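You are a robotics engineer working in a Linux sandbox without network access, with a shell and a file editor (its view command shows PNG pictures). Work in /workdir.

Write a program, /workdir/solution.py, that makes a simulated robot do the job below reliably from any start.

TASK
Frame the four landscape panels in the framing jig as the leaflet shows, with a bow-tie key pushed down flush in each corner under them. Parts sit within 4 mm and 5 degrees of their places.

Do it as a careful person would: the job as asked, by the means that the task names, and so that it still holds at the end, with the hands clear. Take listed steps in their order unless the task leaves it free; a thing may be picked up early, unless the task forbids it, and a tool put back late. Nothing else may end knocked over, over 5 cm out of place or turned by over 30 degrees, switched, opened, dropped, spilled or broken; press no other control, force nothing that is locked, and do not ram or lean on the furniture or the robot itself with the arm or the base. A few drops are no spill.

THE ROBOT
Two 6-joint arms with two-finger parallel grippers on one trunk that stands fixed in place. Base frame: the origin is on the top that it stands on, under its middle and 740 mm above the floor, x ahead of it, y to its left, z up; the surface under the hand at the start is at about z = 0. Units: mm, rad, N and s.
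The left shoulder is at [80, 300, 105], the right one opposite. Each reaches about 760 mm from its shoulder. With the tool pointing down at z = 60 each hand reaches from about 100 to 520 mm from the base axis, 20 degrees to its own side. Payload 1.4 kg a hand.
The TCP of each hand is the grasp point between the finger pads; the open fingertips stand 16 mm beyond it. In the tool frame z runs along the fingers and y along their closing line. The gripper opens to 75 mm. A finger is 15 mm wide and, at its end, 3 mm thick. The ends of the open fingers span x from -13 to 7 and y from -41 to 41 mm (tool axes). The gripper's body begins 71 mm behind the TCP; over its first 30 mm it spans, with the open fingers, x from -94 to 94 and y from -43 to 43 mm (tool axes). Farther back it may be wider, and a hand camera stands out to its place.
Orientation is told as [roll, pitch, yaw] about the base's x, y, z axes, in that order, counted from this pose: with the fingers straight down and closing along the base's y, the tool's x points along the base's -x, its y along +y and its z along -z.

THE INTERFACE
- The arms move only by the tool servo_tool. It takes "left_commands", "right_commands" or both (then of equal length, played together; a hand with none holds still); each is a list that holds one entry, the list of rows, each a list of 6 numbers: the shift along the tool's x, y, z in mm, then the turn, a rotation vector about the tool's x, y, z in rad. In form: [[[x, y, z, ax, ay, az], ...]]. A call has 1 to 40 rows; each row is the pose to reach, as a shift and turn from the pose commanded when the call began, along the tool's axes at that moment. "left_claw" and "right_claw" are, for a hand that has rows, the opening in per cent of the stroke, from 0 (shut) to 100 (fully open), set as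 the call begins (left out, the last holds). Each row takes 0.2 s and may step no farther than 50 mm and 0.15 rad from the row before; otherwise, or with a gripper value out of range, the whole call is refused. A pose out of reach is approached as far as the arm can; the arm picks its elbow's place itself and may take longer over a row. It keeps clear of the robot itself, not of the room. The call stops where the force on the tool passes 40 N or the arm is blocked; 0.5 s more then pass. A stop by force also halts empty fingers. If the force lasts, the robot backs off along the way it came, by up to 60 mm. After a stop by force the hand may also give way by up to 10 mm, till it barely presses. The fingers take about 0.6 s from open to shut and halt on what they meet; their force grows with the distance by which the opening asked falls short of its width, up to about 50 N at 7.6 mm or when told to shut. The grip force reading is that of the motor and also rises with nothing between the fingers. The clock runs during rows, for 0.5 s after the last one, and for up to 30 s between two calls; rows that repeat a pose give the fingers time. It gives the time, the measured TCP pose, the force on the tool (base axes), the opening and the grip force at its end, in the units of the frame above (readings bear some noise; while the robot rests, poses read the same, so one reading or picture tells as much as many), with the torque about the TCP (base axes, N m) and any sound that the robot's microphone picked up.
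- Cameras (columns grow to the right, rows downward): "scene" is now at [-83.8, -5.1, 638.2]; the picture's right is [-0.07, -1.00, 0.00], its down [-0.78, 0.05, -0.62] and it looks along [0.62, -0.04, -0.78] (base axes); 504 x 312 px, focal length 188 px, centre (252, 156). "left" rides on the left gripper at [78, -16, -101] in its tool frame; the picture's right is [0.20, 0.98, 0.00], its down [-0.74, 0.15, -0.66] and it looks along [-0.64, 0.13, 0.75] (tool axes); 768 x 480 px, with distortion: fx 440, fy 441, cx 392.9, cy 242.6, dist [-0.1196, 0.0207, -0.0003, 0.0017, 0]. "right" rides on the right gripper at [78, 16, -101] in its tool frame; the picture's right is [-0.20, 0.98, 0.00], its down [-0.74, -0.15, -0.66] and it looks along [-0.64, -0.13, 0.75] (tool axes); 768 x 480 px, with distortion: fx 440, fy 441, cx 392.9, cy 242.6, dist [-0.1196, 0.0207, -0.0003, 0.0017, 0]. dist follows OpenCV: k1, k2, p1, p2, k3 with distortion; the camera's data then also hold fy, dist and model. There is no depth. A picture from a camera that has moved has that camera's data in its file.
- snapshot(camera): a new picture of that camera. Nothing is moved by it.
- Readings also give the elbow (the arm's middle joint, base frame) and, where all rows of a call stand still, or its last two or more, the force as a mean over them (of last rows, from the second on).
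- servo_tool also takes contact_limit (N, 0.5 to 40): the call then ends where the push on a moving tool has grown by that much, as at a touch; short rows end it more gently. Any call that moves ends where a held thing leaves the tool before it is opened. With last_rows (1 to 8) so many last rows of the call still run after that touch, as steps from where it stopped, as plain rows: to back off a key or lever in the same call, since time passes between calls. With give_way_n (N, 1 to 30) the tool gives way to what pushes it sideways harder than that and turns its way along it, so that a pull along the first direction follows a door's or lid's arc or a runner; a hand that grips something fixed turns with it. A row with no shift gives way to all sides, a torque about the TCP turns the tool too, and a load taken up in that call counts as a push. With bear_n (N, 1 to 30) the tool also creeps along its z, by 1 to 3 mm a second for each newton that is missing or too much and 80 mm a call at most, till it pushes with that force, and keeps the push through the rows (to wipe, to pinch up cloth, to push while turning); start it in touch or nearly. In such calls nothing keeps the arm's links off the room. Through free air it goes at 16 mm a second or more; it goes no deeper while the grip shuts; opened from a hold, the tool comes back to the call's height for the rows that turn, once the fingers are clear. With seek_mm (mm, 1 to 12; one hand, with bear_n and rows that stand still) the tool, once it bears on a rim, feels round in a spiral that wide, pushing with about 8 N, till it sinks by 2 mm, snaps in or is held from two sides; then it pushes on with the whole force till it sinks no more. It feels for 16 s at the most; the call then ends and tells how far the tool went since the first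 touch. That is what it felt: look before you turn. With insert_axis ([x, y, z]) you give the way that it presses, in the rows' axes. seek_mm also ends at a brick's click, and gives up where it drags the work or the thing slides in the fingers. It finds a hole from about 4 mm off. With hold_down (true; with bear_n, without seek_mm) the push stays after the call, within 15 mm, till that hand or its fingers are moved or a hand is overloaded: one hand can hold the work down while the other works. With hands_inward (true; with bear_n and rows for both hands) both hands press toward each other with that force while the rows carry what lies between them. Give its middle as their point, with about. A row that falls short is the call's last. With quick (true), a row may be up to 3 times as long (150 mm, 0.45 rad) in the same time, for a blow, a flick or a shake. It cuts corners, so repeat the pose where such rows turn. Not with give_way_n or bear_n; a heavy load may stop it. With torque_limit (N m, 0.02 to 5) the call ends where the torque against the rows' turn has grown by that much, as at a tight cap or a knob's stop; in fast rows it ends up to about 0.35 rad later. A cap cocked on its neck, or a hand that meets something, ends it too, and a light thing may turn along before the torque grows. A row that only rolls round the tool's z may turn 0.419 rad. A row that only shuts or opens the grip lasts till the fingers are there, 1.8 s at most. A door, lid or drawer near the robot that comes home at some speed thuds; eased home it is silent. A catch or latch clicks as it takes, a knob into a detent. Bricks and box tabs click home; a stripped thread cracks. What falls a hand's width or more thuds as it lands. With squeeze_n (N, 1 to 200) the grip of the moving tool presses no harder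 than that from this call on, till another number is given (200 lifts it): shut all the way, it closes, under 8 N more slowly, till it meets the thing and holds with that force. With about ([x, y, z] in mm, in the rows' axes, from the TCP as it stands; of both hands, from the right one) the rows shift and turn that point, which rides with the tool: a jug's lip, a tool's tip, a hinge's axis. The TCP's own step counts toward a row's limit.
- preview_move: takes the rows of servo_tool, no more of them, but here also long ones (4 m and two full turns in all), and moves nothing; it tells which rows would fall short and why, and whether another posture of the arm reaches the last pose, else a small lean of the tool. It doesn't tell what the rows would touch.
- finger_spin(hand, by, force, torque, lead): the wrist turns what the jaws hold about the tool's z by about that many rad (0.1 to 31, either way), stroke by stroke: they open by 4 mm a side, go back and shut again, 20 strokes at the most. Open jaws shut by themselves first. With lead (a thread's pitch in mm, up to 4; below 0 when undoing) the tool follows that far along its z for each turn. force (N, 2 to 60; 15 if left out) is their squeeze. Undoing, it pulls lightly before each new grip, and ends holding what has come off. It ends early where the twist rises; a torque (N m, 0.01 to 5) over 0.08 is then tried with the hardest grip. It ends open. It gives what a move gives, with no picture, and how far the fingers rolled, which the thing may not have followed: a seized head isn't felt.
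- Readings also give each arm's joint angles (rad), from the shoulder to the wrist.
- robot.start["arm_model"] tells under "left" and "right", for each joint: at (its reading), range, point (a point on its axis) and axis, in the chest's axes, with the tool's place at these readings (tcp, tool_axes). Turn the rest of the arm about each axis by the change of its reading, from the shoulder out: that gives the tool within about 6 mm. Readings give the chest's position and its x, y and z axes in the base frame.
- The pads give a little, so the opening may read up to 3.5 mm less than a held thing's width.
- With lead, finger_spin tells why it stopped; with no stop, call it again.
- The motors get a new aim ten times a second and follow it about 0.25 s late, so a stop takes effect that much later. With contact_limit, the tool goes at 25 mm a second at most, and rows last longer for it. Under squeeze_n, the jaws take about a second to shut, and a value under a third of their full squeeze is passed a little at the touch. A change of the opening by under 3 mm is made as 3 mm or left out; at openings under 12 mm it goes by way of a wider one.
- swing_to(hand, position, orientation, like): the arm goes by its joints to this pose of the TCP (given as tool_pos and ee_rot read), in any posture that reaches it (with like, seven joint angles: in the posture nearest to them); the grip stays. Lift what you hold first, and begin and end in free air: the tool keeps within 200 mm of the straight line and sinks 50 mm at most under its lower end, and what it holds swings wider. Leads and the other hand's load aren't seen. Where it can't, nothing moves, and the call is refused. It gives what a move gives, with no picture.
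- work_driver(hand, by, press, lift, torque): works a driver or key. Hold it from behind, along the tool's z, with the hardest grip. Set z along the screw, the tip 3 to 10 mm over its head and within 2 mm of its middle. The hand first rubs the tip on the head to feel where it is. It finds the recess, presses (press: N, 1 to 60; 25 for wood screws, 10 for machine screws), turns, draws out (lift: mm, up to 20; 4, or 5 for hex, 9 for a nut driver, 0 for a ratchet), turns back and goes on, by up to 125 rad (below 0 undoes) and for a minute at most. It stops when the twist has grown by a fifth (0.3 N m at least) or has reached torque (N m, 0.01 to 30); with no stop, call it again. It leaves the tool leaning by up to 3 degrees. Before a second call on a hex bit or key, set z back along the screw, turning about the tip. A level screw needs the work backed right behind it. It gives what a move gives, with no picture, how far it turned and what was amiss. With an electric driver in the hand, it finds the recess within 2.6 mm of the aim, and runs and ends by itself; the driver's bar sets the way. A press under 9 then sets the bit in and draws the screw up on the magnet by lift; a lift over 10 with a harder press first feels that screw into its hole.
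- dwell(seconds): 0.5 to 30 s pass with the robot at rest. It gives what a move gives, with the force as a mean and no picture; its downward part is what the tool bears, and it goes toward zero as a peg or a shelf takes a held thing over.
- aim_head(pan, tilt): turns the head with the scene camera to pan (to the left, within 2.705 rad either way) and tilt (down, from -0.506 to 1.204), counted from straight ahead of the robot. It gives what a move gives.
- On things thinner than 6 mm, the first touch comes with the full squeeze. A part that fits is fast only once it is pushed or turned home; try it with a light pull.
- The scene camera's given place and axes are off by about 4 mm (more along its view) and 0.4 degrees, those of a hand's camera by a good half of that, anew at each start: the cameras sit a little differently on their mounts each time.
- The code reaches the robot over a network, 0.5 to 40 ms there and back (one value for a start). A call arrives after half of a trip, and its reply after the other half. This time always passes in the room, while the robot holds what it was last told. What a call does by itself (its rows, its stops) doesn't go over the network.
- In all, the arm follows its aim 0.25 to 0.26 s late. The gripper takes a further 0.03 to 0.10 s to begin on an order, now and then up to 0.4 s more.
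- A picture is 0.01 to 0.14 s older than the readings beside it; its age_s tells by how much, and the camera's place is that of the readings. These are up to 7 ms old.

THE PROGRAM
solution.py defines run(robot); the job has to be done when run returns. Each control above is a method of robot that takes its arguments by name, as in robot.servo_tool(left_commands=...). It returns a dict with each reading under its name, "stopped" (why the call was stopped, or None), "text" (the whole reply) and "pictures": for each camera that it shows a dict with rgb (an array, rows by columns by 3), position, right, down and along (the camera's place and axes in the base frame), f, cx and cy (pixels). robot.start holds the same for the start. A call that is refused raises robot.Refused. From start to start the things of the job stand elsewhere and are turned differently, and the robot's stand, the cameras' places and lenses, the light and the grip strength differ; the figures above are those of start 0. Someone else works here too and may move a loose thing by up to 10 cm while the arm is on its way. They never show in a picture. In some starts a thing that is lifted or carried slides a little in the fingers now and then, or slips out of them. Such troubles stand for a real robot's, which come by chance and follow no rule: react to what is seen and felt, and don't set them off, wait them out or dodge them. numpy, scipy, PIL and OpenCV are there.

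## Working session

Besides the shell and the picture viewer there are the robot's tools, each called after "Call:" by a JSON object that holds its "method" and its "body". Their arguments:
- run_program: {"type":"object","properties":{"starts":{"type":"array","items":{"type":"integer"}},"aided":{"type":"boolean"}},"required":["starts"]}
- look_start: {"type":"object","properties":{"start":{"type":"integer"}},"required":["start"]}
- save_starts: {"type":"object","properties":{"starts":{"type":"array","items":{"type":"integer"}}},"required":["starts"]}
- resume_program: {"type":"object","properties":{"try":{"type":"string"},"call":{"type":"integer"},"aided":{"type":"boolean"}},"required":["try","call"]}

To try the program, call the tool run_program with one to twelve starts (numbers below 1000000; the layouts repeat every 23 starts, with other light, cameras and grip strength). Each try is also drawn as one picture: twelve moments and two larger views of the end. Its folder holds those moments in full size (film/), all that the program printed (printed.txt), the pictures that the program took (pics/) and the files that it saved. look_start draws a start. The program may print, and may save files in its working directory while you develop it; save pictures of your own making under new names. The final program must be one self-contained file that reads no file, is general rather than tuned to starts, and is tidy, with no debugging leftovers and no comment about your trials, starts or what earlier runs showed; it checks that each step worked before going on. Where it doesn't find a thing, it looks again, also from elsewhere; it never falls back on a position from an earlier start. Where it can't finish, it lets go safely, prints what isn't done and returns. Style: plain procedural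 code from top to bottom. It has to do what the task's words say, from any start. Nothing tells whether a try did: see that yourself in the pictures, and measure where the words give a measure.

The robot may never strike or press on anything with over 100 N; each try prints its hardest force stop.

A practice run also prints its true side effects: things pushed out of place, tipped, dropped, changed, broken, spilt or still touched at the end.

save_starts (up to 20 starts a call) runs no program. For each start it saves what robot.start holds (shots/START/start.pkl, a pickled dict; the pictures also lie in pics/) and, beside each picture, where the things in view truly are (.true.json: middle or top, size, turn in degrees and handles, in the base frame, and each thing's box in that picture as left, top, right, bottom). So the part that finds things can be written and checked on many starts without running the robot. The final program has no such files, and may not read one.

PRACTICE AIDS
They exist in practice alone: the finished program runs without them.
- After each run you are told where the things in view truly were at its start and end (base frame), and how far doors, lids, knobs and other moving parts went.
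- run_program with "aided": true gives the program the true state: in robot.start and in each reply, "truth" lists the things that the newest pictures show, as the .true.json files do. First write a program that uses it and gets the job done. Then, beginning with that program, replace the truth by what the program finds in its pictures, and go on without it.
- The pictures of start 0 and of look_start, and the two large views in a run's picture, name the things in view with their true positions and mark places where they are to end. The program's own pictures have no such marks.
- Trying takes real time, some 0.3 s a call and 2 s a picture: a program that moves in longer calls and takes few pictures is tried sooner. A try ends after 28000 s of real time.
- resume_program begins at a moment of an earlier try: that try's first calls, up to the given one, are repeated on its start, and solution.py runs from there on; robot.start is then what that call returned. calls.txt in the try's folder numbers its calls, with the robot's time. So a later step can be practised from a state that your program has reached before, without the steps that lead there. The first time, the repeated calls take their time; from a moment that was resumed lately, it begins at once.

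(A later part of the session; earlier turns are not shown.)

```bash
cd /workdir && cat src/s4_move.py
```

```text
# ---------------------------------------------------------------- motion

STICTION = np.radians([0.35, 0.7, 0.55, 0.45, 0.45, 0.4])
STIFFNESS = np.array([80e3, 80e3, 80e3, 10e3, 10e3, 10e3])
TREMBLE = np.radians([0.3, 0.8, -0.7, 0.4, 0.45, 0.4])
SHAKE = np.outer([1.8, -1.65, 1.5, -1.4, 1.3, -1.15, 1.0, -0.9, 0.8, 0], TREMBLE)
CLEAR_HEIGHT = 68.0
KEEP_OUT = planes_of([prism([(52 * np.cos(a), 52 * np.sin(a)) for a in np.arange(8) * np.pi / 4], 0, 700)]
                     + [box(42, 42, 0, 120) + arm_base(hand) for hand in SIDE]
                     + [box(40, 105, 0, 10) + arm_base(hand) for hand in SIDE])
LEAFLET_ZONE = planes_of([np.array([(x + z / 4, y, z) for x in (505, 700) for y in (-540, 0) for z in (0, 300)])])
HAND_BALLS = np.array([[1, 23, -8, 18], [-10, -13, -13, 31], [-9, 27, -65, 34], [-7, -23, -58, 35],
                       [-63, 16, -72, 42], [-72, -27, -66, 35], [83, -19, -119, 24.0]])
POST_RODS = np.array([[1, 0, -30, 1, 0, 30, 45], [18, 0, 60, -156, 0, 460, 15]])


def parking_pose(hand):
    azimuth = 1.8 * SIDE[hand]
    return tool_pose(arm_base(hand) + [330 * np.cos(azimuth), 330 * np.sin(azimuth), 135], azimuth)


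def rods_of(hand, points):
    """The foot and the upper arm as rods: two ends and a radius each."""
    foot = np.array([[8, -76, 44, 8, 76, 44, 27], [-19, 0, 0, 0, 0, 60, 39]]) + np.r_[arm_base(hand), arm_base(hand), 0]
    return np.vstack([foot, np.r_[points[1], points[2], 39]])


PARKED_RODS = {hand: rods_of(hand, chain(hand, joints_for(hand, parking_pose(hand)))[1]) for hand in SIDE}


def gap_between(balls, rods):
    start, span = rods[:, :3], rods[:, 3:6] - rods[:, :3]
    offsets = balls[:, None, :3] - start
    share = np.clip((offsets * span).sum(2) / (span * span).sum(1), 0, 1)
    return (np.linalg.norm(offsets - share[..., None] * span, axis=2) - balls[:, 3:] - rods[:, 6]).min()


def reserve(hand, tool, width=40):
    """How far a pose is from a joint limit, a stretched elbow or the robot's own body; negative when out of reach."""
    errors = ARMS[hand]['errors']
    joints = joints_for(hand, pose(tool[:3, 3] - errors[6:], tool[:3, :3]))
    if joints is None:
        return -1.0
    joints = joints - errors[:6]
    margin = min((joints - JOINT_LOW).min(), (JOINT_HIGH - joints).min(), (joints[2] - 0.45) / 2)
    if margin < 0:
        return margin
    tool, points, _ = chain(hand, joints)
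    balls = HAND_BALLS.copy()
    balls[:4, 1] += np.sign(balls[:4, 1]) * (width - 40) / 2
    balls[:, :3] = apply(tool, balls[:, :3] * [1, SIDE[hand], 1])
    forearm = np.c_[np.r_[np.linspace(points[2], points[3], 4)[1:], points[4:5]], [55, 55, 55, 45]]
    body = np.vstack([POST_RODS, rods_of(hand, points)] + [PARKED_RODS[other] for other in SIDE if other != hand])
    return min(margin, (min(gap_between(balls, body), gap_between(forearm, POST_RODS)) - 3) / 120)


def lose(hand):
    part, ARMS[hand]['held'] = ARMS[hand]['held'], None
    STATE['lost_at'] = tool_of(hand)[:3, 3]
    forget(part)
    raise Trouble('the %s part has slipped out of the hand' % part['kind'])


def play(robot, hand, rows, width=None, **options):
    """Sends rows of joint angles, split wherever a step would be too long."""
    arm, poses = ARMS[hand], []
    last = joints_for(hand, arm['command'])
    last = arm['joints'] if last is None else last
    for row in rows:
        for count in range(1, 40):
            steps = [forward(hand, last + (row - last) * (i + 1) / count) for i in range(count)]
            sizes = abs(np.array([np.linalg.norm(change(a, b).reshape(2, 3), axis=1)
                                  for a, b in zip((poses[-1:] or [arm['command']]) + steps, steps)]))
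            if (sizes < [46, 0.14]).all():
                break
        poses, last = poses + steps, row
    if width is not None:
        options[hand + '_claw'] = float(np.clip(width / 0.75, 0, 100))
    for first in range(0, len(poses), 40):
        steps = [inverse(arm['command']) @ step for step in poses[first:first + 40]]
        reply = robot.servo_tool(**{hand + '_commands': [[np.r_[step[:3, 3], turn_of(step)].tolist() for step in steps]]}, **options)
        note_reading(reply)
        arm['command'] = poses[first:first + 40][-1]
        if any('hand out of reach' in name for name in reply):
            arm['command'], arm['adrift'] = read_pose(reply, hand), True
            raise Trouble('the %s arm fell short of a pose' % hand)
        if reply['stopped']:
            arm['command'], arm['adrift'] = read_pose(reply, hand), False
            if 'left the tool' in reply['stopped'] and arm['held'] is not None:
                lose(hand)
            raise Trouble('the %s arm was stopped: %s' % (hand, reply['stopped']))
    return reply


def glide(robot, hand, poses, width=None):
    """Follows the poses, leading each joint by its friction so that it arrives."""
    arm = ARMS[hand]
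    joints = np.array([arm['joints']] + [motor_joints(hand, tool) for tool in poses])
    lead = STICTION * np.tanh(np.diff(joints, axis=0) / np.radians(0.08))
    return play(robot, hand, joints[1:] + lead + arm['lag'], width)


def straight(start, end, step=10.0):
    delta = change(start, end)
    count = int(max(np.linalg.norm(delta[:3]) / step, np.linalg.norm(delta[3:]) * 300 / step)) + 1
    return [moved(start, delta[:3] * i / count, delta[3:] * i / count) for i in range(1, count + 1)]


def slide(robot, hand, end, step=10.0, width=None):
    return glide(robot, hand, straight(tool_of(hand), end, step), width)


def tips_of(tool):
    return apply(tool, [0, 0, FINGER_TIP])


def settle(robot, hand, tool, within=1.0, tries=3):
    """Shakes the joints out of their friction at a pose in free air, and learns how far they sag there."""
    arm, target = ARMS[hand], motor_joints(hand, tool)
    approach = [motor_joints(hand, step) + arm['lag'] for step in straight(tool_of(hand), tool, 15)[:-1]]
    for gain in (0.7, 0.5, 0.4, 0.4, 0.4)[:tries]:
        play(robot, hand, approach + list(target + arm['lag'] + SHAKE))
        approach = []
        arm['lag'] = np.clip(arm['lag'] + gain * (target - arm['joints']), -0.05, 0.05)
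        if np.linalg.norm(tips_of(tool) - tips_of(tool_of(hand))) < within:
            break


def strain_for(hand, force):
    """How far the joints must be led for the fingertips to push with this force."""
    tool, points, axes = chain(hand, ARMS[hand]['joints'])
    return np.cross(axes, tips_of(tool) - points) @ force / STIFFNESS


def ease(robot, hand, poses, force=(0, 0, 0)):
    """Follows poses in touch with something, trembling so that neither the joints nor the parts stick."""
    rows = np.array([motor_joints(hand, tool) for tool in poses])
    lead = np.clip(np.diff(rows, axis=0, prepend=rows[:1]), -STICTION, STICTION)
    rows += ARMS[hand]['lag'] + strain_for(hand, np.array(force, float))
    tremble = np.outer(1.35 * (-1.0) ** np.arange(len(rows), 0, -1), TREMBLE)
    play(robot, hand, np.r_[rows + lead + tremble, rows[-1] + SHAKE[4:]])


def set_fingers(robot, hand, width):
    """Opens or shuts the fingers without moving the arm."""
    for _ in range(2):
        reply = robot.servo_tool(**{hand + '_commands': [[[0.0] * 6] * 3], hand + '_claw': float(np.clip(width / 0.75, 0, 100))})
        note_reading(reply)
        if abs(ARMS[hand]['width'] - width) < 2 or ARMS[hand]['squeeze'] > 20:
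            break


def raised(tool, height):
    return moved(tool, UP * height)


def hand_points(width):
    """Points all over the fingers and the underside of the gripper and its camera, in the tool frame."""
    z = np.array([FINGER_TIP, 12, 9, 6, 2, -2, -7, -13, -20, -30, -42, -55])[:, None]
    back = np.interp(-z, [-14, 12.7, 55], [-5.8, -29.4, -65.5])
    thick = np.interp(-z, [-14, 12.7, 55], [2.9, 7.6, 25])
    share = np.linspace(0, 1, 5)
    x = 6.3 + (back - 6.3) * share
    finger = [np.stack(np.broadcast_arrays(x, side * (width / 2 + y), z), -1).reshape(-1, 3)
              for side in (1, -1) for y in (0, thick + (3 - thick) * share)]
    body = [(x, y, -71 if x < 40 else -84) for x in np.linspace(-94, 94, 11) for y in np.linspace(-43, 43, 5)]
    return np.vstack(finger + [body])


def load_points(kind, grip):
    edges = SHAPES[kind]['edges']
    return apply(grip, np.vstack([np.linspace(a, b, int(np.linalg.norm(b - a) / 20) + 2) for a, b in edges]))


def obstacles(*ignored):
    groups = [placed_planes(thing['shape'], thing['pose']) for thing in resting() if all(thing is not other for other in ignored)]
    return stack_planes(groups + [KEEP_OUT, np.array([[[0, 0, 1, 0.0]]])])


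def clearance(planes, points):
    middle = points.mean(0)
    near = (planes[..., :3] @ middle + planes[..., 3]).max(1) < np.linalg.norm(points - middle, axis=1).max() + 30
    return gap_to(planes[near], points).min() if near.any() else 30.0


def hover_over(hand, tool, load=None):
    """The pose above this one at which the hand and its load clear everything.

    Where the reach is short the hand leans out; near its own foot it is moved outward."""
    points = hand_points(40) if load is None else np.r_[hand_points(40), load]
    outward = unit((tool[:3, 3] - arm_base(hand)) * [1, 1, 0])
    height = max([CLEAR_HEIGHT] + [top_of(thing) + 10 for thing in resting() if distance(thing['pose'], tool) < 180])
    for lean, shift in ((0, 0), (0.1, 0), (0.2, 0), (0.3, 0), (0, 20), (0, 40)):
        leaning = moved(tool, shift * outward, lean * np.cross(outward, UP), tips_of(tool))
        hover = raised(leaning, max(height - apply(leaning, points)[:, 2].min(), 0))
        if reserve(hand, hover) > (0.12 if shift == 20 else 0.05):
            return hover
    return None


def sweep(hand, start, end, tuck, rise):
    """Poses around the arm's base from one pose to another, the wrist drawn in and lifted on the way."""
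    ends = []
    for tool in (start, end):
        wrist = wrist_of(tool) - arm_base(hand)
        azimuth = np.arctan2(wrist[1], wrist[0])
        yaw = azimuth + wrap(yaw_of(tool[:3, :3] @ DOWNWARD) - azimuth)
        ends.append(np.r_[np.hypot(*wrist[:2]), azimuth, yaw, tool[2, 3], turn_of(turn(-UP * yaw) @ tool[:3, :3] @ DOWNWARD)])
    first, last = ends
    stops = [first, last]
    if tuck or rise:
        stops[1:1] = [np.r_[min(stop[0], tuck or 999), stop[1:3], stop[3] + rise, stop[4:]] for stop in ends]
    poses = []
    for a, b in zip(stops, stops[1:]):
        count = int(max(abs(b - a) / [40, 40 / (max(a[0], b[0]) + 70), 0.14, 40, 0.12, 0.12, 0.12])) + 1
        for radius, azimuth, yaw, z, *lean in np.linspace(a, b, count + 1)[1:] if abs(b - a).max() > 1e-6 else []:
            tool = pose(rotation=turn(UP * yaw) @ turn(lean) @ DOWNWARD)
            wrist = arm_base(hand) + [radius * np.cos(azimuth), radius * np.sin(azimuth), 0]
            poses.append(pose(np.r_[(wrist - wrist_of(tool))[:2], z], tool[:3, :3]))
    return poses or [end]


def load_of(hand):
    held = ARMS[hand]['held']
    return None if held is None else load_points(held['kind'], held['grip'])


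def rise(robot, hand):
    """Lifts the hand straight up until it and its load clear everything."""
    tool, load = tool_of(hand), load_of(hand)
    hover = hover_over(hand, tool, load)
    if hover is None:
        hover = next((step for step in (raised(tool, z) for z in (50, 35, 20, 10)) if reserve(hand, step) > 0), tool)
    start = raised(tool, 14) if np.linalg.norm((tips_of(hover) - tips_of(tool))[:2]) > 10 else tool
    if distance(tool, hover) > 8:
        glide(robot, hand, straight(tool, start, 14)[start is tool:] + straight(start, hover, 14))


def back_out(robot, hand):
    """Takes a short step in the direction that best frees the arm from its own body and its limits."""
    tool, width, planes = tool_of(hand), ARMS[hand]['width'], obstacles()
    steps = [moved(tool, 25 * unit(way)) for way in itertools.product((0, 1, -1), (0, 1, -1), (1, 0)) if any(way)]
    slide(robot, hand, max(steps, key=lambda step: reserve(hand, step, width) + min(clearance(planes, apply(step, hand_points(width))), 2) / 30))


def travel(robot, hand, goal, width=None):
    """Takes the hand to a pose above everything, by the first way that is free."""
    arm = ARMS[hand]
    for other in SIDE:
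        if other != hand and not ARMS[other]['parked'] and distance(goal, parking_pose(hand)) > 1:
            park(robot, other)
    rise(robot, hand)
    arm['local'], arm['parked'] = np.eye(4), False
    load, planes, best = load_of(hand), stack_planes([obstacles(), LEAFLET_ZONE]), None
    points = hand_points(75)[::3] if load is None else np.r_[hand_points(40)[::3], load]
    for tuck, lift in ((0, 0), (0, 20), (330, 20), (270, 25), (220, 25), (270, 60), (200, 70)):
        poses = sweep(hand, tool_of(hand), goal, tuck, lift)
        margins = [reserve(hand, tool, max(arm['width'], width or 0)) for tool in poses]
        if min(margins) > min(0.015, margins[0]) - 1e-6:
            room = min([clearance(planes, apply(tool, points)) for tool in poses[1:-2]] + [18, 120 * min(margins[2:-2], default=1)])
            if best is None or room > best[0] + 2:
                best = room, poses
            if room >= 18:
                break
    if best is None:
        raise Trouble('there is no way for the %s arm' % hand)
    glide(robot, hand, best[1], width)
    if arm['adrift']:
        regain_command(robot, hand)


def regain_command(robot, hand):
    """After a move that fell short the commanded pose is not known, so it is set anew where the hand is."""
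    arm = ARMS[hand]
    tool = forward(hand, arm['joints'])
    angles = Rotation.from_matrix(tool[:3, :3] @ DOWNWARD).as_euler('xyz')
    note_reading(robot.swing_to(hand=hand, position=tool[:3, 3].tolist(), orientation=angles.tolist(),
                                like=np.insert(arm['joints'], 2, 0).tolist()))
    arm.update(command=tool, adrift=False, lag=np.zeros(6))


def park(robot, hand):
    """Swings the arm out to its side, clear of the work and of the head camera's view."""
    travel(robot, hand, parking_pose(hand), None if ARMS[hand]['held'] else 75)
    ARMS[hand]['parked'] = True


def vantage(hand, point, farthest=340, aside=0.0):
    """A tool pose from which the hand's camera looks down on a point, as steeply as the reach allows."""
    point, points = np.r_[point[:2], 10], hand_points(75)
    offset = point - arm_base(hand)
    turns = (aside, aside + 0.5, aside - 0.5, aside + 1, aside - 1)
    for yaw, far, pitch in itertools.product(turns, range(farthest, 150, -30), np.arange(0.7, -0.45, -0.1)):
        tool = tool_pose([0, 0, 0], np.arctan2(offset[1], offset[0]) + yaw, pitch)
        camera = tool @ camera_mount(hand)
        tool = moved(tool, point - apply(camera, [0, -0.1 * far, far]))
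        if (reserve(hand, tool, 75) > 0.12 and apply(tool, points)[:, 2].min() > CLEAR_HEIGHT - 8
                and (wrist_of(tool) - arm_base(hand))[:2] @ offset[:2] > 120 * np.hypot(*offset[:2])
                and clearance(np.r_[KEEP_OUT], apply(tool, points)) > 15):
            return tool
    return None
```

```bash
cd /workdir && cat src/s5_plan.py src/s7_hands.py
```

```text
# ---------------------------------------------------------------- choosing grips

KEY_HOLD, KEY_RELEASE, KEY_LEAN = 6.5, 8.0, np.array([0.2, 0.11, 0])
KEY_ALIASES = [moved(np.eye(4), twist=np.pi * axis, about=KEY_TOP / 2 * UP) for axis in np.r_[np.zeros((1, 3)), np.eye(3)]]


def grip_at(point, yaw, pitch):
    """The part's pose in the tool frame when the fingertips are at this point of it."""
    return inverse(tool_pose(point, yaw, pitch) @ pose([0, 0, -FINGER_TIP]))


def grips_for(kind):
    """The ways to hold a part squarely, each with its span between the pads and a cost."""
    options = []
    for flip, pitch in itertools.product((0, np.pi), (0.15, 0.0, -0.15, -0.3, -0.45, -0.6)):
        cost = abs(pitch + 0.18) * 2
        if kind in RAIL_HALF:
            options += [dict(grip=grip_at([along, WALL / 2 - 24, RAIL_TOP - 12], flip, pitch), span=WALL, cost=cost + abs(along) / 25)
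                        for along in (0, 18, -18, 36, -36)]
        elif kind == 'key':
            height = KEY_TOP - KEY_HOLD + 6 * abs(np.sin(pitch))
            options += [dict(grip=grip_at([0, aside, height], flip + np.pi / 2, pitch), span=24, cost=cost / 2 + abs(aside) / 5)
                        for aside in (0, 2.5, -2.5)]
        else:
            options += [dict(grip=grip_at([0, along, PANEL_TOP - 11], flip + np.pi / 2, pitch), span=50, cost=cost + abs(along) / 25)
                        for along in (0, 18, -18, 36, -36)]
    return options


def grips_across(key):
    """Grips at any angle on a key that is only to be moved aside. It is let go as level as can be and rights itself."""
    options, corners = [], key['shape']['corners']
    for yaw, pitch in itertools.product(np.arange(32) * np.pi / 16, (-0.7, -0.6, -0.45, -0.2, 0, 0.2, 0.4, 0.55)):
        tool = tool_pose(middle_of(key) - 3 * UP, yaw, pitch) @ pose([6 * np.sin(pitch), 0, -FINGER_TIP])
        span = np.ptp(apply(inverse(tool) @ key['pose'], corners)[:, 1])
        fingers = apply(tool, hand_points(span + 12))
        tool = raised(tool, max((floor_at(fingers) - fingers[:, 2]).max() + 1.6 - min(STATE['daring'], 3), 0))
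        depth = top_of(key) - apply(tool, hand_points(span))[:, 2].min()
        if depth < 4.5 or max(reserve(hand, tool) for hand in SIDE) < 0:
            continue
        grip = inverse(tool) @ key['pose']
        flip = KEY_ALIASES[int(grip[2, 2] > 0)]
        along = (grip @ flip)[2, :3]
        lean = max(np.arccos(-along[2]) - 0.45, 0)
        askew = moved(flip, twist=unit(np.cross(along, -UP)) * lean, about=KEY_TOP / 2 * UP)
        lowest = apply(askew, np.r_[corners, apply(inverse(grip), hand_points(span + 9))])[:, 2].min()
        skew = np.arccos(min(abs(grip[1, :3]).max(), 1))
        cost = 1 + abs(pitch) + 4 * skew + max(9 - depth, 0) + 12 * lean ** 2
        options.append(dict(grip=grip, span=span, cost=cost, askew=raised(askew, -lowest)))
    return options


def grips_on_edge():
    """Grips on the ledge of a rail that lies on its side. It is let go tipped so far that it falls upright."""
    on_side, askew = pose(rotation=turn([np.pi / 2, 0, 0])), moved(np.eye(4), twist=[0.72, 0, 0], about=np.array([0, -24, 0]))
    return [dict(grip=grip_at([along, -LEDGE_TOP / 2, 10], flip, pitch) @ on_side, span=LEDGE_TOP, cost=abs(pitch) + abs(along) / 25, askew=askew)
            for along, flip, pitch in itertools.product((0, 10, -10), (0, np.pi), (0.15, 0, -0.2, -0.4))]


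def access(hand, kind, frame, option, planes, picking):
    """The cost of having the hand on a part at this pose and the opening that fits there, or None."""
    tool, daring = frame @ inverse(option['grip']), min(STATE['daring'], 3)
    margin = reserve(hand, tool, option['span'] + 15) if tool[2, 2] < (-0.6 if 'askew' in option and kind != 'key' else -0.75) else -1
    if margin < 0.1 - 0.03 * daring:
        return None
    hover = hover_over(hand, tool, option.setdefault('load', load_points(kind, option['grip'])))
    if hover is None:
        return None
    lean = np.linalg.norm(change(tool, hover)[3:])
    cost = (15 if kind in RAIL_HALF else 3) * lean + 8 * max(0.25 - min(margin, reserve(hand, hover)), 0)
    cost += sum(4 * np.exp(-((change(tool, other) / [25, 25, 25, 0.3, 0.3, 0.3]) ** 2).sum()) for own, other in STATE['failed'] if own == hand)
    for spare in (18, 12, 7) if picking else (7,):
        points = apply(tool, hand_points(option['span'] + spare))
        room = min(clearance(planes, points), clearance(planes, points + 15 * UP))
        if room > (1.5 if picking else -0.5) - daring:
            return cost + picking * (18 - spare) / 8 + 2 * (clearance(LEAFLET_ZONE, points) < 5), option['span'] + spare
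    return None


def aliases_for(kind, frame, grip):
    """Poses in its own frame that a part may be taken as having, each with a cost.

    A key is alike when turned over. The closing fingers can tip a light part: one that leans is partly righted,
    and a rail that is hard to reach can be taken with the hand leaning."""
    for alias in KEY_ALIASES if kind == 'key' else [np.eye(4)]:
        tool = frame @ alias @ inverse(grip)
        roll = np.arctan2(tool[2, 1], -tool[2, 2])
        twists = [np.clip(roll, -0.35, 0.35)] * int(0.08 < abs(roll) < 0.9 and kind not in PANEL_ORDER)
        twists += [0.2, -0.2, 0.4, -0.4] * int(kind in RAIL_HALF and STATE['daring'] > 0 and abs(roll) < 0.9)
        for twist in [0] + twists:
            yield alias @ inverse(grip) @ moved(np.eye(4), twist=[twist, 0, 0], about=(FINGER_TIP - 5) * UP) @ grip, abs(roll) + 2 * abs(twist)


def ways_at(part, frame, picking, among):
    """Those of these hands and grips that can take the part from this pose, or leave it there."""
    planes, kind, ways = obstacles(part), part['kind'], []
    for hand, option in among:
        square = picking and ('askew' not in option or kind != 'key')
        for alias, cost in aliases_for(kind, frame, option['grip']) if square else [(np.eye(4) if picking else option.get('askew', np.eye(4)), 0)]:
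            result = access(hand, kind, frame @ alias, option, planes, picking)
            if result is not None and kind == 'key' and not picking and frame[2, 3] > PLATE_TOP + 5:
                entry = frame @ pose([0, 0, -KEY_RELEASE]) @ key_entry(side_of(inverse(jig()['pose']) @ frame), 0, KEY_TOP - 1, 1)
                result = access(hand, kind, entry, option, planes, False) and result
            if result is not None:
                ways.append(dict(hand=hand, option=option, alias=alias, cost=result[0] + cost + option['cost'] / 2, opening=result[1]))
    return sorted(ways, key=lambda way: way['cost'])


def all_ways(part, frame, picking, relay=False):
    options = grips_for(part['kind'])
    if relay:
        options += grips_across(part) if part['kind'] == 'key' else grips_on_edge() if part['kind'] in RAIL_HALF else []
    return ways_at(part, frame, picking, list(itertools.product(SIDE, options)))


def carry_between(part, ways, frame, picking):
    """The cheapest of these ways that also works at another pose."""
    best = None
    for way in ways:
        if best is None or way['cost'] < best['cost']:
            for other in ways_at(part, frame, picking, [(way['hand'], way['option'])]):
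                if best is None or way['cost'] + other['cost'] < best['cost']:
                    best = dict(way, cost=way['cost'] + other['cost'])
    return best


def free_places(part):
    """Poses on the table or a board at which the part would lie flat and apart, those between the arms first."""
    planes = stack_planes([placed_planes(thing['shape'], thing['pose']) for thing in resting()
                           if thing is not part and thing['kind'] != 'board'] + [KEEP_OUT, LEAFLET_ZONE])
    outline = load_points(part['kind'], np.eye(4))
    outline = outline[outline[:, 2] < 1]
    wider = np.vstack([outline + shift for shift in ((7, 7, 0), (7, -7, 0), (-7, 7, 0), (-7, -7, 0))])
    spots = [(x, y) for x in range(110, 420, 25) for y in range(-550, 400, 25)]
    for x, y in sorted(spots, key=lambda spot: max(np.hypot(*(spot - arm_base(hand)[:2])) for hand in SIDE)):
        for yaw in np.arange(0, 2 * np.pi, np.pi / 8):
            floor = floor_at(apply(level(x, y, 0, yaw), wider))
            frame = level(x, y, floor[0], yaw)
            if np.ptp(floor) < 1 and clearance(planes, apply(frame, outline) + 3 * UP) > 14:
                yield frame


def plan_direct(part, takes, goal):
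    way = carry_between(part, takes, goal, False)
    return way and dict(way, part=part, goal=goal, final=True)


def plan_relay(part, goals):
    """A move to a free place from which a new grip, or the other hand, can take the part to a goal."""
    takes = all_ways(part, part['pose'], True, True)
    leaves = sorted([way for goal in goals for way in all_ways(part, goal, False)], key=lambda way: way['cost'])
    plans = []
    for frame in free_places(part) if takes and leaves else []:
        second = carry_between(part, leaves, frame, True)
        first = second and carry_between(part, takes, frame, False)
        if first:
            plans.append(dict(first, part=part, goal=frame, final=False, cost=first['cost'] + second['cost'] + 3))
        if len(plans) >= 25:
            break
    return min(plans, key=lambda plan: plan['cost'], default=None)


def plan_move(parts, goals):
    """The next move of the cheapest way to share these parts out among these goals."""
    table = [[plan_direct(part, takes, goal) for goal in goals] for part in parts for takes in [all_ways(part, part['pose'], True)]]
    shares = [[row[i] for row, i in zip(table, order)] for order in itertools.permutations(range(len(goals)), len(parts))]
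    best = min(shares, key=lambda share: sum(min(plan['cost'], 8) if plan else 8 for plan in share))
    plans = [plan for plan in best if plan]
    if not plans or min(plan['cost'] for plan in plans) > 6:
        plans += [plan for plan in (plan_relay(part, goals) for part in parts) if plan]
    return min(plans, key=lambda plan: plan['cost'], default=None)


def plan_clearing(parts, goals):
    """A move that takes away a loose neighbour without which one of these parts could be reached."""
    for part, other in itertools.product(parts, resting(*ORDER)):
        if other is not part and not other['placed'] and distance(part['pose'], other['pose']) < 200:
            forget(other)
            helps = plan_move([part], goals) is not None
            THINGS.append(other)
            plan = plan_relay(other, goals_for(other['kind'])) if helps else None
            if plan:
                return plan
    return None


# ---------------------------------------------------------------- where the parts belong

def jig():
    return resting('jig')[0]


def places_for(kind):
    """Poses in the jig's frame. Rails lie out against their stops; a key has its corner toward its -y."""
    if kind in RAIL_HALF:
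        out = (98 if kind == 'long' else 143) - 23
        yaws = (0, np.pi) if kind == 'long' else (np.pi / 2, -np.pi / 2)
        return [level(0, 0, PLATE_TOP, yaw) @ pose([0, -out, 0]) for yaw in yaws]
    if kind == 'key':
        inset = NOTCH_AT / 2 ** 0.5 - 0.5
        return [level(sx * (143 - inset), sy * (98 - inset), PLATE_TOP + LEDGE_TOP - KEY_TOP, np.arctan2(sx, -sy))
                for sx, sy in itertools.product((1, -1), repeat=2)]
    far = 0 if np.cos(yaw_of(jig()['pose']) + np.pi / 2 - 0.5) > 0 else np.pi
    return [level(0, 0, 0, far) @ level((PANEL_ORDER.index(kind) - 1.5) * PANEL_PITCH, 0, PLATE_TOP + LEDGE_TOP)]


def goals_for(kind):
    """Where the parts of this kind that are not in place yet are to be let go."""
    taken = [part['place'] for part in resting(kind) if part['placed']]
    return [raised(jig()['pose'] @ place, KEY_RELEASE * (kind == 'key')) for place in places_for(kind)
            if all(distance(place, other) > 20 for other in taken)]


def on_jig(part):
    return (abs(apply(inverse(jig()['pose']) @ part['pose'], part['shape']['inside'])[:, :2]) < DECKS['jig'][:2]).all(1).any()


def side_of(place):
    """Which end of a key, along its x, lies in the long rail."""
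    return np.sign(place[0, 3] * place[1, 3])


def key_entry(side, outward, height, lean):
    """A key's pose over its seat, leaning by this share on the lower outer corner of one end, moved toward that corner."""
    corner = np.array([12 * side, -7, 0])
    return pose(corner + [side * outward, -outward, height], turn(lean * KEY_LEAN * [1, side, 0])) @ pose(-corner)


def offset_of(frame, place):
    """The shift and twist of a pose from a place in the jig, in the axes of that place."""
    return change(np.eye(4), inverse(jig()['pose'] @ place) @ frame)


# ---------------------------------------------------------------- picking up and putting down

def held_pose(hand):
    return tool_of(hand) @ ARMS[hand]['held']['grip']


def tool_for(hand, frame):
    return frame @ inverse(ARMS[hand]['held']['grip'])


def hover_for(hand, tool):
    hover = hover_over(hand, tool, load_of(hand))
    if hover is None:
        raise Trouble('the %s hand cannot get over its aim' % hand)
    return hover


def approach(robot, plan):
    """Brings the open hand over the part and looks at it. Tells whether it lies as the plan supposed."""
    hand, part, grip = plan['hand'], plan['part'], plan['option']['grip']
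    before = part['pose']
    tool, opening = before @ plan['alias'] @ inverse(grip), max(plan['opening'], 50)
    hover = hover_for(hand, tool)
    behind = moved(hover, tool[:3, 2] * [0.8, 0.8, 0] * (tool[2, 3] - hover[2, 3]))
    travel(robot, hand, behind if reserve(hand, behind, opening) > min(reserve(hand, hover, opening), 0.15) else hover, opening)
    view = look(robot, hand, part)
    if not part['seen']:
        forget(part)
        review(view)
        STATE['lost_at'] = before[:3, 3]
        return False
    x, y, z = part['pose'][:3, 3]
    floor = min(floor_at(apply(part['pose'], part['shape']['corners'])), key=lambda height: abs(height - z))
    if part['kind'] == 'key' and tilt_of(part['pose']) < 0.15 and abs(z - floor) < 4:
        put(part, level(x, y, floor, yaw_of(part['pose'])), [2, 2, 0.1, 0.002, 0.002, 0.04])
    shift = change(before, part['pose'])
    return np.linalg.norm(shift[:3]) < 15 and np.linalg.norm(shift[3:]) < 0.2


def close_on(robot, hand, part, option, alias=np.eye(4)):
    """Shuts the fingers on a part that has just been seen between them."""
    arm, tips = ARMS[hand], np.array([0, 0, FINGER_TIP])
    opening, error = arm['width'], inverse(tool_of(hand)) @ part['pose'] @ alias @ inverse(option['grip'])
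    set_fingers(robot, hand, 0)
    if not (5 if 'askew' in option else option['span'] - 5) < arm['width'] < option['span'] + 2:
        set_fingers(robot, hand, opening)
        loosen(part, [4, 4, 1, 0.03, 0.03, 0.1])
        raise Trouble('the grip on the %s part missed' % part['kind'])
    part['grip'] = moved(option['grip'], (apply(error, tips) - tips) * [1, 0, 1], turn_of(error) * [0, 1, 0], tips)
    arm['held'], part['span'], part['placed'] = part, option['span'], False


def pick(robot, plan):
    hand, part, option = plan['hand'], plan['part'], plan['option']
    undo = plan['alias'] @ inverse(option['grip'])
    rise_by = top_of(part) - tips_of(part['pose'] @ undo)[2] + 11
    slide(robot, hand, raised(part['pose'] @ undo, rise_by + 3), 15, plan['opening'])
    for _ in range(3):
        settle(robot, hand, raised(part['pose'] @ undo, rise_by), 1.2, 2)
        look(robot, hand, part)
        if not part['seen']:
            raise Trouble('the %s part cannot be seen from close by' % part['kind'])
        if distance(tool_of(hand), raised(part['pose'] @ undo, rise_by)) < 2.2:
            break
    slide(robot, hand, part['pose'] @ undo, 7)
    if part['kind'] == 'key':
        settle(robot, hand, part['pose'] @ undo, 0.7, 2)
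    look(robot, hand, part)
    close_on(robot, hand, part, option, plan['alias'])
    rise(robot, hand)
    check_hold(robot, hand)


def check_hold(robot, hand):
    if ARMS[hand]['width'] < 3:
        lose(hand)
    return look(robot, hand)


def release(robot, hand, spare=7):
    arm = ARMS[hand]
    part = arm['held']
    put(part, held_pose(hand), [1.5, 1.5, 1, 0.02, 0.02, 0.02])
    set_fingers(robot, hand, part['span'] + spare)
    arm['held'] = None
    return part


def set_down(robot, hand, goal, askew=np.eye(4)):
    """Leaves the held part on the table or a board."""
    travel(robot, hand, hover_for(hand, tool_for(hand, goal @ askew)))
    check_hold(robot, hand)
    settle(robot, hand, tool_for(hand, raised(goal @ askew, 10)), 2, 2)
    slide(robot, hand, tool_for(hand, raised(goal @ askew, -1.0)), 5)
    part = release(robot, hand, 9)
    put(part, goal, [4, 4, 1, 0.03, 0.03, 0.08])
    if part['kind'] in RAIL_HALF and tilt_of(askew) > 0.1:
        slide(robot, hand, tool_of(hand) @ pose([0, 0, -28]), 3)
    rise(robot, hand)
    review(look(robot, hand, part))


def line_up_over(robot, hand, aim, within):
    """Brings the held part to the pose that aim() gives, to within these distances along its x and y."""
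    for _ in range(3):
        settle(robot, hand, tool_for(hand, aim()), min(within))
        check_hold(robot, hand)
        miss = abs(change(np.eye(4), inverse(aim()) @ held_pose(hand)))
        if (miss[:2] < within).all() and miss[2] < 2.5 and miss[5] < 0.015:
            break


def put_aside(robot, hand):
    """Leaves the held part at a free place, or else where it came from."""
    part = ARMS[hand]['held']
    way = [(hand, dict(grip=part['grip'], span=part['span'], cost=0))]
    places = sorted(free_places(part), key=lambda frame: distance(frame, held_pose(hand)))
    set_down(robot, hand, next((frame for frame in places if ways_at(part, frame, False, way)), part['pose']))


def recover(robot):
    """After a mishap: both hands up and empty, with nothing dropped from a height."""
    for hand, arm in ARMS.items():
        for attempt in range(3):
            try:
                if attempt and arm['adrift']:
                    back_out(robot, hand)
                if arm['held'] is not None and attempt == 2:
                    slide(robot, hand, raised(tool_of(hand), PLATE_TOP - held_pose(hand)[2, 3]), 5)
                    release(robot, hand)
                rise(robot, hand)
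                if arm['held'] is not None:
                    check_hold(robot, hand)
                    put_aside(robot, hand)
                break
            except (Trouble, robot.Refused) as trouble:
                print(trouble)
```

```bash
cd /workdir && cat src/s6_find.py
```

```text
# ---------------------------------------------------------------- finding the parts

COUNTS = dict(jig=1, yellow=1, blue=1, green=1, orange=1, long=2, short=2, board=2, key=4)
LEAST_MERIT = dict(jig=0.15, board=0.12, key=0.3)
LOOKOUTS = [('left', (310, -150)), ('left', (330, 60)), ('left', (330, 260)), ('left', (200, 270)), ('left', (180, 60)),
            ('right', (310, -150)), ('right', (170, 290)), ('right', (130, -90)), ('right', (200, -290)), ('right', (330, -420)),
            ('right', (330, -570)), ('right', (120, -540))]


def missing(kind):
    return COUNTS[kind] - sum(thing['kind'] == kind for thing in THINGS)


def search(view, kind, farthest):
    """Level poses anywhere in the work area at which the picture has the colours of this kind of part."""
    shape = SHAPES[kind]
    size = np.ptp(shape['corners'], axis=0).max()
    step = np.clip(size / 22, 4, 12)
    nodes = np.array([(x, y, 0.0) for x in np.arange(*WORK_AREA[:2], step) for y in np.arange(*WORK_AREA[2:], step)])
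    nodes = nodes[np.linalg.norm(nodes - view['pose'][:3, 3], axis=1) < farthest]
    if kind not in SUPPORTS:
        nodes[:, 2] = floor_at(nodes) if resting('board') else BOARD_TOP
    tiles = (nodes[:, 0] // 200 * 50 + nodes[:, 1] // 200).astype(int)
    period = np.pi if kind in SUPPORTS + ('key',) else 2 * np.pi
    spacing = period / np.ceil(period / min(0.8, 3 * step / size))
    probes, found = np.linspace(0, len(shape['inside']) - 1, 16).astype(int), []
    for yaw in np.arange(0, period - 1e-6, spacing):
        cells = cell_of(view, project(view, (apply(level(0, 0, 0, yaw), shape['inside'][probes]) + nodes[:, None]).astype(np.float32))[0])
        alike = np.stack([likeness(view, shape['colours'][tint])[cells[:, i]] for i, tint in enumerate(shape['inside_tint'][probes])], 1)
        seen = view['open'].ravel()[cells]
        likely = (alike * seen).sum(1) / (seen.sum(1) + 3) > 0.27
        for tile in np.unique(tiles[likely]):
            shifts = nodes[likely & (tiles == tile)]
            middle = shifts.mean(0)
            match, share = colour_match(view, shape, level(*middle, yaw), shifts - middle)
            merit = match * np.sqrt(np.minimum(share + 0.3, 1))
            found += [(merit[i], level(*shifts[i], yaw)) for i in np.argsort(-merit)[:40 if kind == 'key' else 2]]
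    tried = []
    for merit, frame in sorted(found, key=lambda entry: -entry[0]):
        if len(tried) < (14 if kind == 'key' else 9) and merit > 0.1 and not any(
                distance(frame, other) < max(size / 5, 20) and (kind == 'key' or abs(wrap(yaw_of(frame) - yaw_of(other))) < 0.6) for other in tried):
            tried.append(frame)
    return [scan(view, shape, frame, 1.5 * step, spacing) for frame in tried]


def key_poses(view, frame):
    """How a key that shows at this spot can lie: flat on any face, or leaning over the edge of a board."""
    eye, middle, corners = view['pose'][:3, 3], apply(frame, KEY_TOP / 2 * UP), SHAPES['key']['corners'] - KEY_TOP / 2 * UP

    def along_ray(height):
        return eye + (middle - eye) * (height - eye[2]) / (middle[2] - eye[2])
    leans, trials = [np.zeros(3)], []
    for board in resting('board'):
        local = apply(inverse(board['pose']), along_ray(12.5))[:2]
        beyond = abs(local) - board['shape']['corners'].max(0)[:2]
        if -5 < beyond.max() < 15:
            outward = board['pose'][:3, beyond.argmax()] * np.sign(local[beyond.argmax()])
            leans += [np.cross(UP, outward) * angle for angle in (0.45, 0.72)]
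    floors = np.unique(floor_at(np.array([along_ray(height) for height in range(4, 70, 4)])))
    for lean, face, yaw in itertools.product(leans, np.pi / 2 * np.eye(3)[[2, 0, 1]], np.arange(12) * np.pi / 12):
        rotation = turn(lean) @ turn(UP * yaw) @ turn(face)
        for floor in [0] if lean.any() else floors:
            centre = along_ray(floor - (corners @ rotation.T)[:, 2].min())
            under, near = floor_at(centre + np.r_[0.7 * corners, 0.4 * corners] @ rotation.T).reshape(2, -1).max(1)
            if (not face[1] if lean.any() else under < floor + 1 and near > floor - 1):
                trials.append((int(lean.any()), pose(centre, rotation) @ pose(-KEY_TOP / 2 * UP)))
    return trials or [(0, frame)]


def examine(view, kind, frame, lean, reaches=(6, 4, 3, 3, 2, 2)):
    """The part as it best fits the picture about this pose, level or free to lean, with the merit of that fit."""
    size, thing = np.ptp(SHAPES[kind]['corners'], axis=0), dict(kind=kind, shape=SHAPES[kind], pose=frame)
    give = np.r_[4, 4, 0.5 + lean * min(size.max() / 12, 5), [(0.003, 3 / size.min())[lean]] * 2, max(4 / size.max(), 0.04)]
    fit_alone(view, thing, give, resting() * (kind not in SUPPORTS), reaches)
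    match, share = match_of(view, thing) if kind not in SUPPORTS else np.ravel(colour_match(view, thing['shape'], thing['pose'], np.zeros((1, 3))))
    fit = 1.7 * thing['agreement'] ** 1.5 if kind == 'key' else 0.4 + (thing['agreement'] + thing['weakest']) / 2
    return dict(thing, share=share, merit=match * np.sqrt(min(share + 0.3, 1)) * fit * (1 - 0.1 * lean))


def best_of(fits):
    return max(fits, key=lambda fit: fit['merit'])


def convincing(fit):
    return fit['agreement'] > 0.8 and fit['weakest'] > 0.7


def examine_key(view, frame):
    """The top of a key can be as light as what it lies on, so its poses are ranked by their edges too."""
    shape, shifts, ranked = SHAPES['key'], grid(6, 1.5), []
    for lean, trial in key_poses(view, frame):
        points, directions = edge_points(view, apply(trial, shape['edges']), placed_planes(shape, trial))
        _, along, across, _ = edge_frames(view, points, directions)
        merit = clarity(view, project(view, points + shifts[:, None])[0], 1.7 * along, 1.7 * across).sum(1) / (len(points) + 5)
        best = merit.argmax()
        merit = merit[best] + colour_match(view, shape, trial, shifts[best:best + 1])[0][0] / 2
        ranked.append((merit - 0.03 * lean, lean, moved(trial, shifts[best])))
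    return best_of(examine(view, 'key', trial, lean) for _, lean, trial in sorted(ranked, key=lambda entry: -entry[0])[:6])


def examine_fallen(view, kind, frame):
    """A rail or a panel that has fallen may lean or lie on other things, and a rail may lie on its side."""
    shape, rail = SHAPES[kind], kind in RAIL_HALF
    axis, middle = np.eye(3)[int(not rail)], shape['corners'].max(0) * UP / 2

    def varied(frame, roll=0.0, slope=0.0, lift=0.0, along=0.0):
        ray = apply(frame, middle) - view['pose'][:3, 3]
        frame = frame @ moved(np.eye(4), along * axis, roll * axis, middle)
        return moved(frame, ray * lift / ray[2], slope * np.cross(UP, frame[:3, :3] @ axis), apply(frame, middle))

    def fitted(frame, span):
        frame = scan(view, shape, frame, span, span / 150)[0]
        corners = apply(frame, shape['corners'])
        return examine(view, kind, varied(frame, lift=max((floor_at(corners) - corners[:, 2]).max(), 0)), 1, (10, 8, 6, 4, 3, 3, 2, 2, 2))
    turns = itertools.product((0, np.pi), (0, 0.3, -0.3, 1.2, 1.57)) if rail else [(0, 0), (0, 0.35), (0, -0.35)]
    fits = [fitted(varied(frame @ level(0, 0, 0, flip), roll, lift=lift), 36) for flip, roll in turns for lift in (6, 26, 46)]
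    steps, followed = np.diag([0.2, 0.12, 14, 25]), []
    while len(followed) < 7 and not convincing(best_of(fits)):
        start = best_of(fit for fit in fits if all(abs(change(fit['pose'], other) / [5, 5, 5, 0.08, 0.08, 0.08]).max() > 1 for other in followed))
        followed.append(start['pose'])
        fits += [fitted(varied(start['pose'], *step), 12) for step in np.r_[steps, -steps]]
    return best_of(fits)


def upright(kind, frame):
    """A key is alike either way up; this is the pose with its top upward."""
    if kind == 'key' and frame[2, 2] < 0:
        return frame @ pose([0, 0, KEY_TOP], turn([np.pi, 0, 0]))
    return frame


def candidates(view, kinds, closely):
    """Kinds and poses worth examining. What looks like one kind of rail may be the other, or lie the other way round."""
    found = sorted(((kind,) + entry for kind in kinds for entry in search(view, kind, 480 if closely else 2000)), key=lambda entry: -entry[2])
    if kinds[0] not in RAIL_HALF:
        return found[:12 if kinds[0] == 'key' else 4 if closely else 7]
    seeds, chosen = [], []
    for kind, frame, match in found:
        if match > 0.35 and len(seeds) < 5 and all(distance(frame, seed) > 65 for seed in seeds):
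            seeds.append(frame)
            variants = [(other,) + scan(view, SHAPES[other], frame @ level(along, 0, 0, flip), 24, 0.08)
                        for other, flip in itertools.product(kinds, (0, np.pi))
                        for along in {end * (RAIL_HALF[kind] - RAIL_HALF[other]) for end in (1, -1)}]
            chosen += sorted(variants, key=lambda entry: -entry[2])[:3]
    return chosen


def adopt(view, kinds, closely):
    """Adds the parts of these kinds that the picture shows and that are not known yet."""
    rest, found, spots = dict(view), [], []
    for thing in resting('key') if kinds[0] == 'key' else resting():
        if thing['kind'] != 'board':
            cover(rest, solids_of(thing)[thing['kind'] == 'jig' and not missing('board'):], 1)
    for kind, frame, _ in candidates(rest, kinds, closely):
        found.append(examine_key(rest, frame) if kind == 'key' else examine(rest, kind, frame, 0, (6, 4, 3, 3, 2, 2) if closely else (3, 2, 2, 1.5)))
    for fit in sorted(found, key=lambda fit: -fit['merit']) if closely and kinds[0] != 'key' else []:
        if missing(fit['kind']) and fit['merit'] > 0.15 and len(spots) < 3 and all(distance(fit['pose'], spot) > 90 for spot in spots):
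            spots.append(fit['pose'])
            found += [examine_fallen(view, fit['kind'], fit['pose'])] if not convincing(fit) else []
    for fit in sorted(found, key=lambda fit: -fit['merit']):
        kind, frame = fit['kind'], fit['pose']
        body = apply(frame, SHAPES[kind]['inside'])
        overlap = max([(gap_to(placed_planes(other['shape'], other['pose']), body) < 2).mean() for other in resting()
                       if (other['kind'] == 'board') == (kind == 'board')] + [0])
        share = match_of(rest, fit)[1] if kind == 'key' else fit['share']
        if fit['merit'] < LEAST_MERIT.get(kind, 0.5) or overlap > 0.25 or share < (0.6 if closely else 0.2):
            continue
        if not missing(kind):
            weakest = min(resting(kind), key=lambda other: other['merit'] + other['placed'])
            if kind != 'key' or weakest['placed'] or weakest['merit'] > fit['merit'] - 0.05:
                continue
            forget(weakest)
        tilt = 0.0005 if kind in SUPPORTS else 0.15 if kind == 'key' and abs(frame[2, :3]).max() < 0.99 else 0.04
        spread, height = 7 if closely else 15, 0.05 if kind in SUPPORTS else 1.0 if kind == 'key' else 2.5
        thing = add_thing(kind, upright(kind, frame), [spread, spread, height, tilt, tilt, 0.1 if kind == 'key' else 0.04])
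        thing.update(merit=fit['merit'], seen=closely)
        cover(rest, solids_of(thing), 1)


def take_stock(view, closely):
    """Adds whatever the picture shows of the parts that are not known."""
    for kinds in [('jig',)] + [(kind,) for kind in PANEL_ORDER] + [tuple(RAIL_HALF), ('board',), ('key',)]:
        doubtful = kinds[0] == 'key' and any(key['merit'] < 0.45 for key in resting('key'))
        if (doubtful or any(map(missing, kinds))) and (kinds[0] not in SUPPORTS if closely else kinds[0] != 'key'):
            adopt(view, kinds, closely)


def survey(robot, pan=-0.17, tilt=1.02):
    """Finds the larger parts with the head camera."""
    for hand in SIDE:
        if not ARMS[hand]['parked']:
            park(robot, hand)
    note_reading(robot.aim_head(pan=pan, tilt=tilt))
    take_stock(scene_view(robot.snapshot(camera='scene')['pictures']['scene']), False)


def review(view):
    """Forgets the parts that should show in this picture and do not, and finds those that are not known."""
    for thing in resting():
        near = np.linalg.norm(middle_of(thing) - view['pose'][:3, 3]) < 400
        if thing['kind'] not in SUPPORTS and not thing['seen'] and not thing['placed'] and near and match_of(view, thing)[1] > 0.7:
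            forget(thing)
    take_stock(view, True)


def inspect(robot, hand, point, farthest=340, aside=0.0):
    tool = vantage(hand, point, farthest, aside)
    if tool is not None:
        travel(robot, hand, tool, 75)
        review(look(robot, hand))
```

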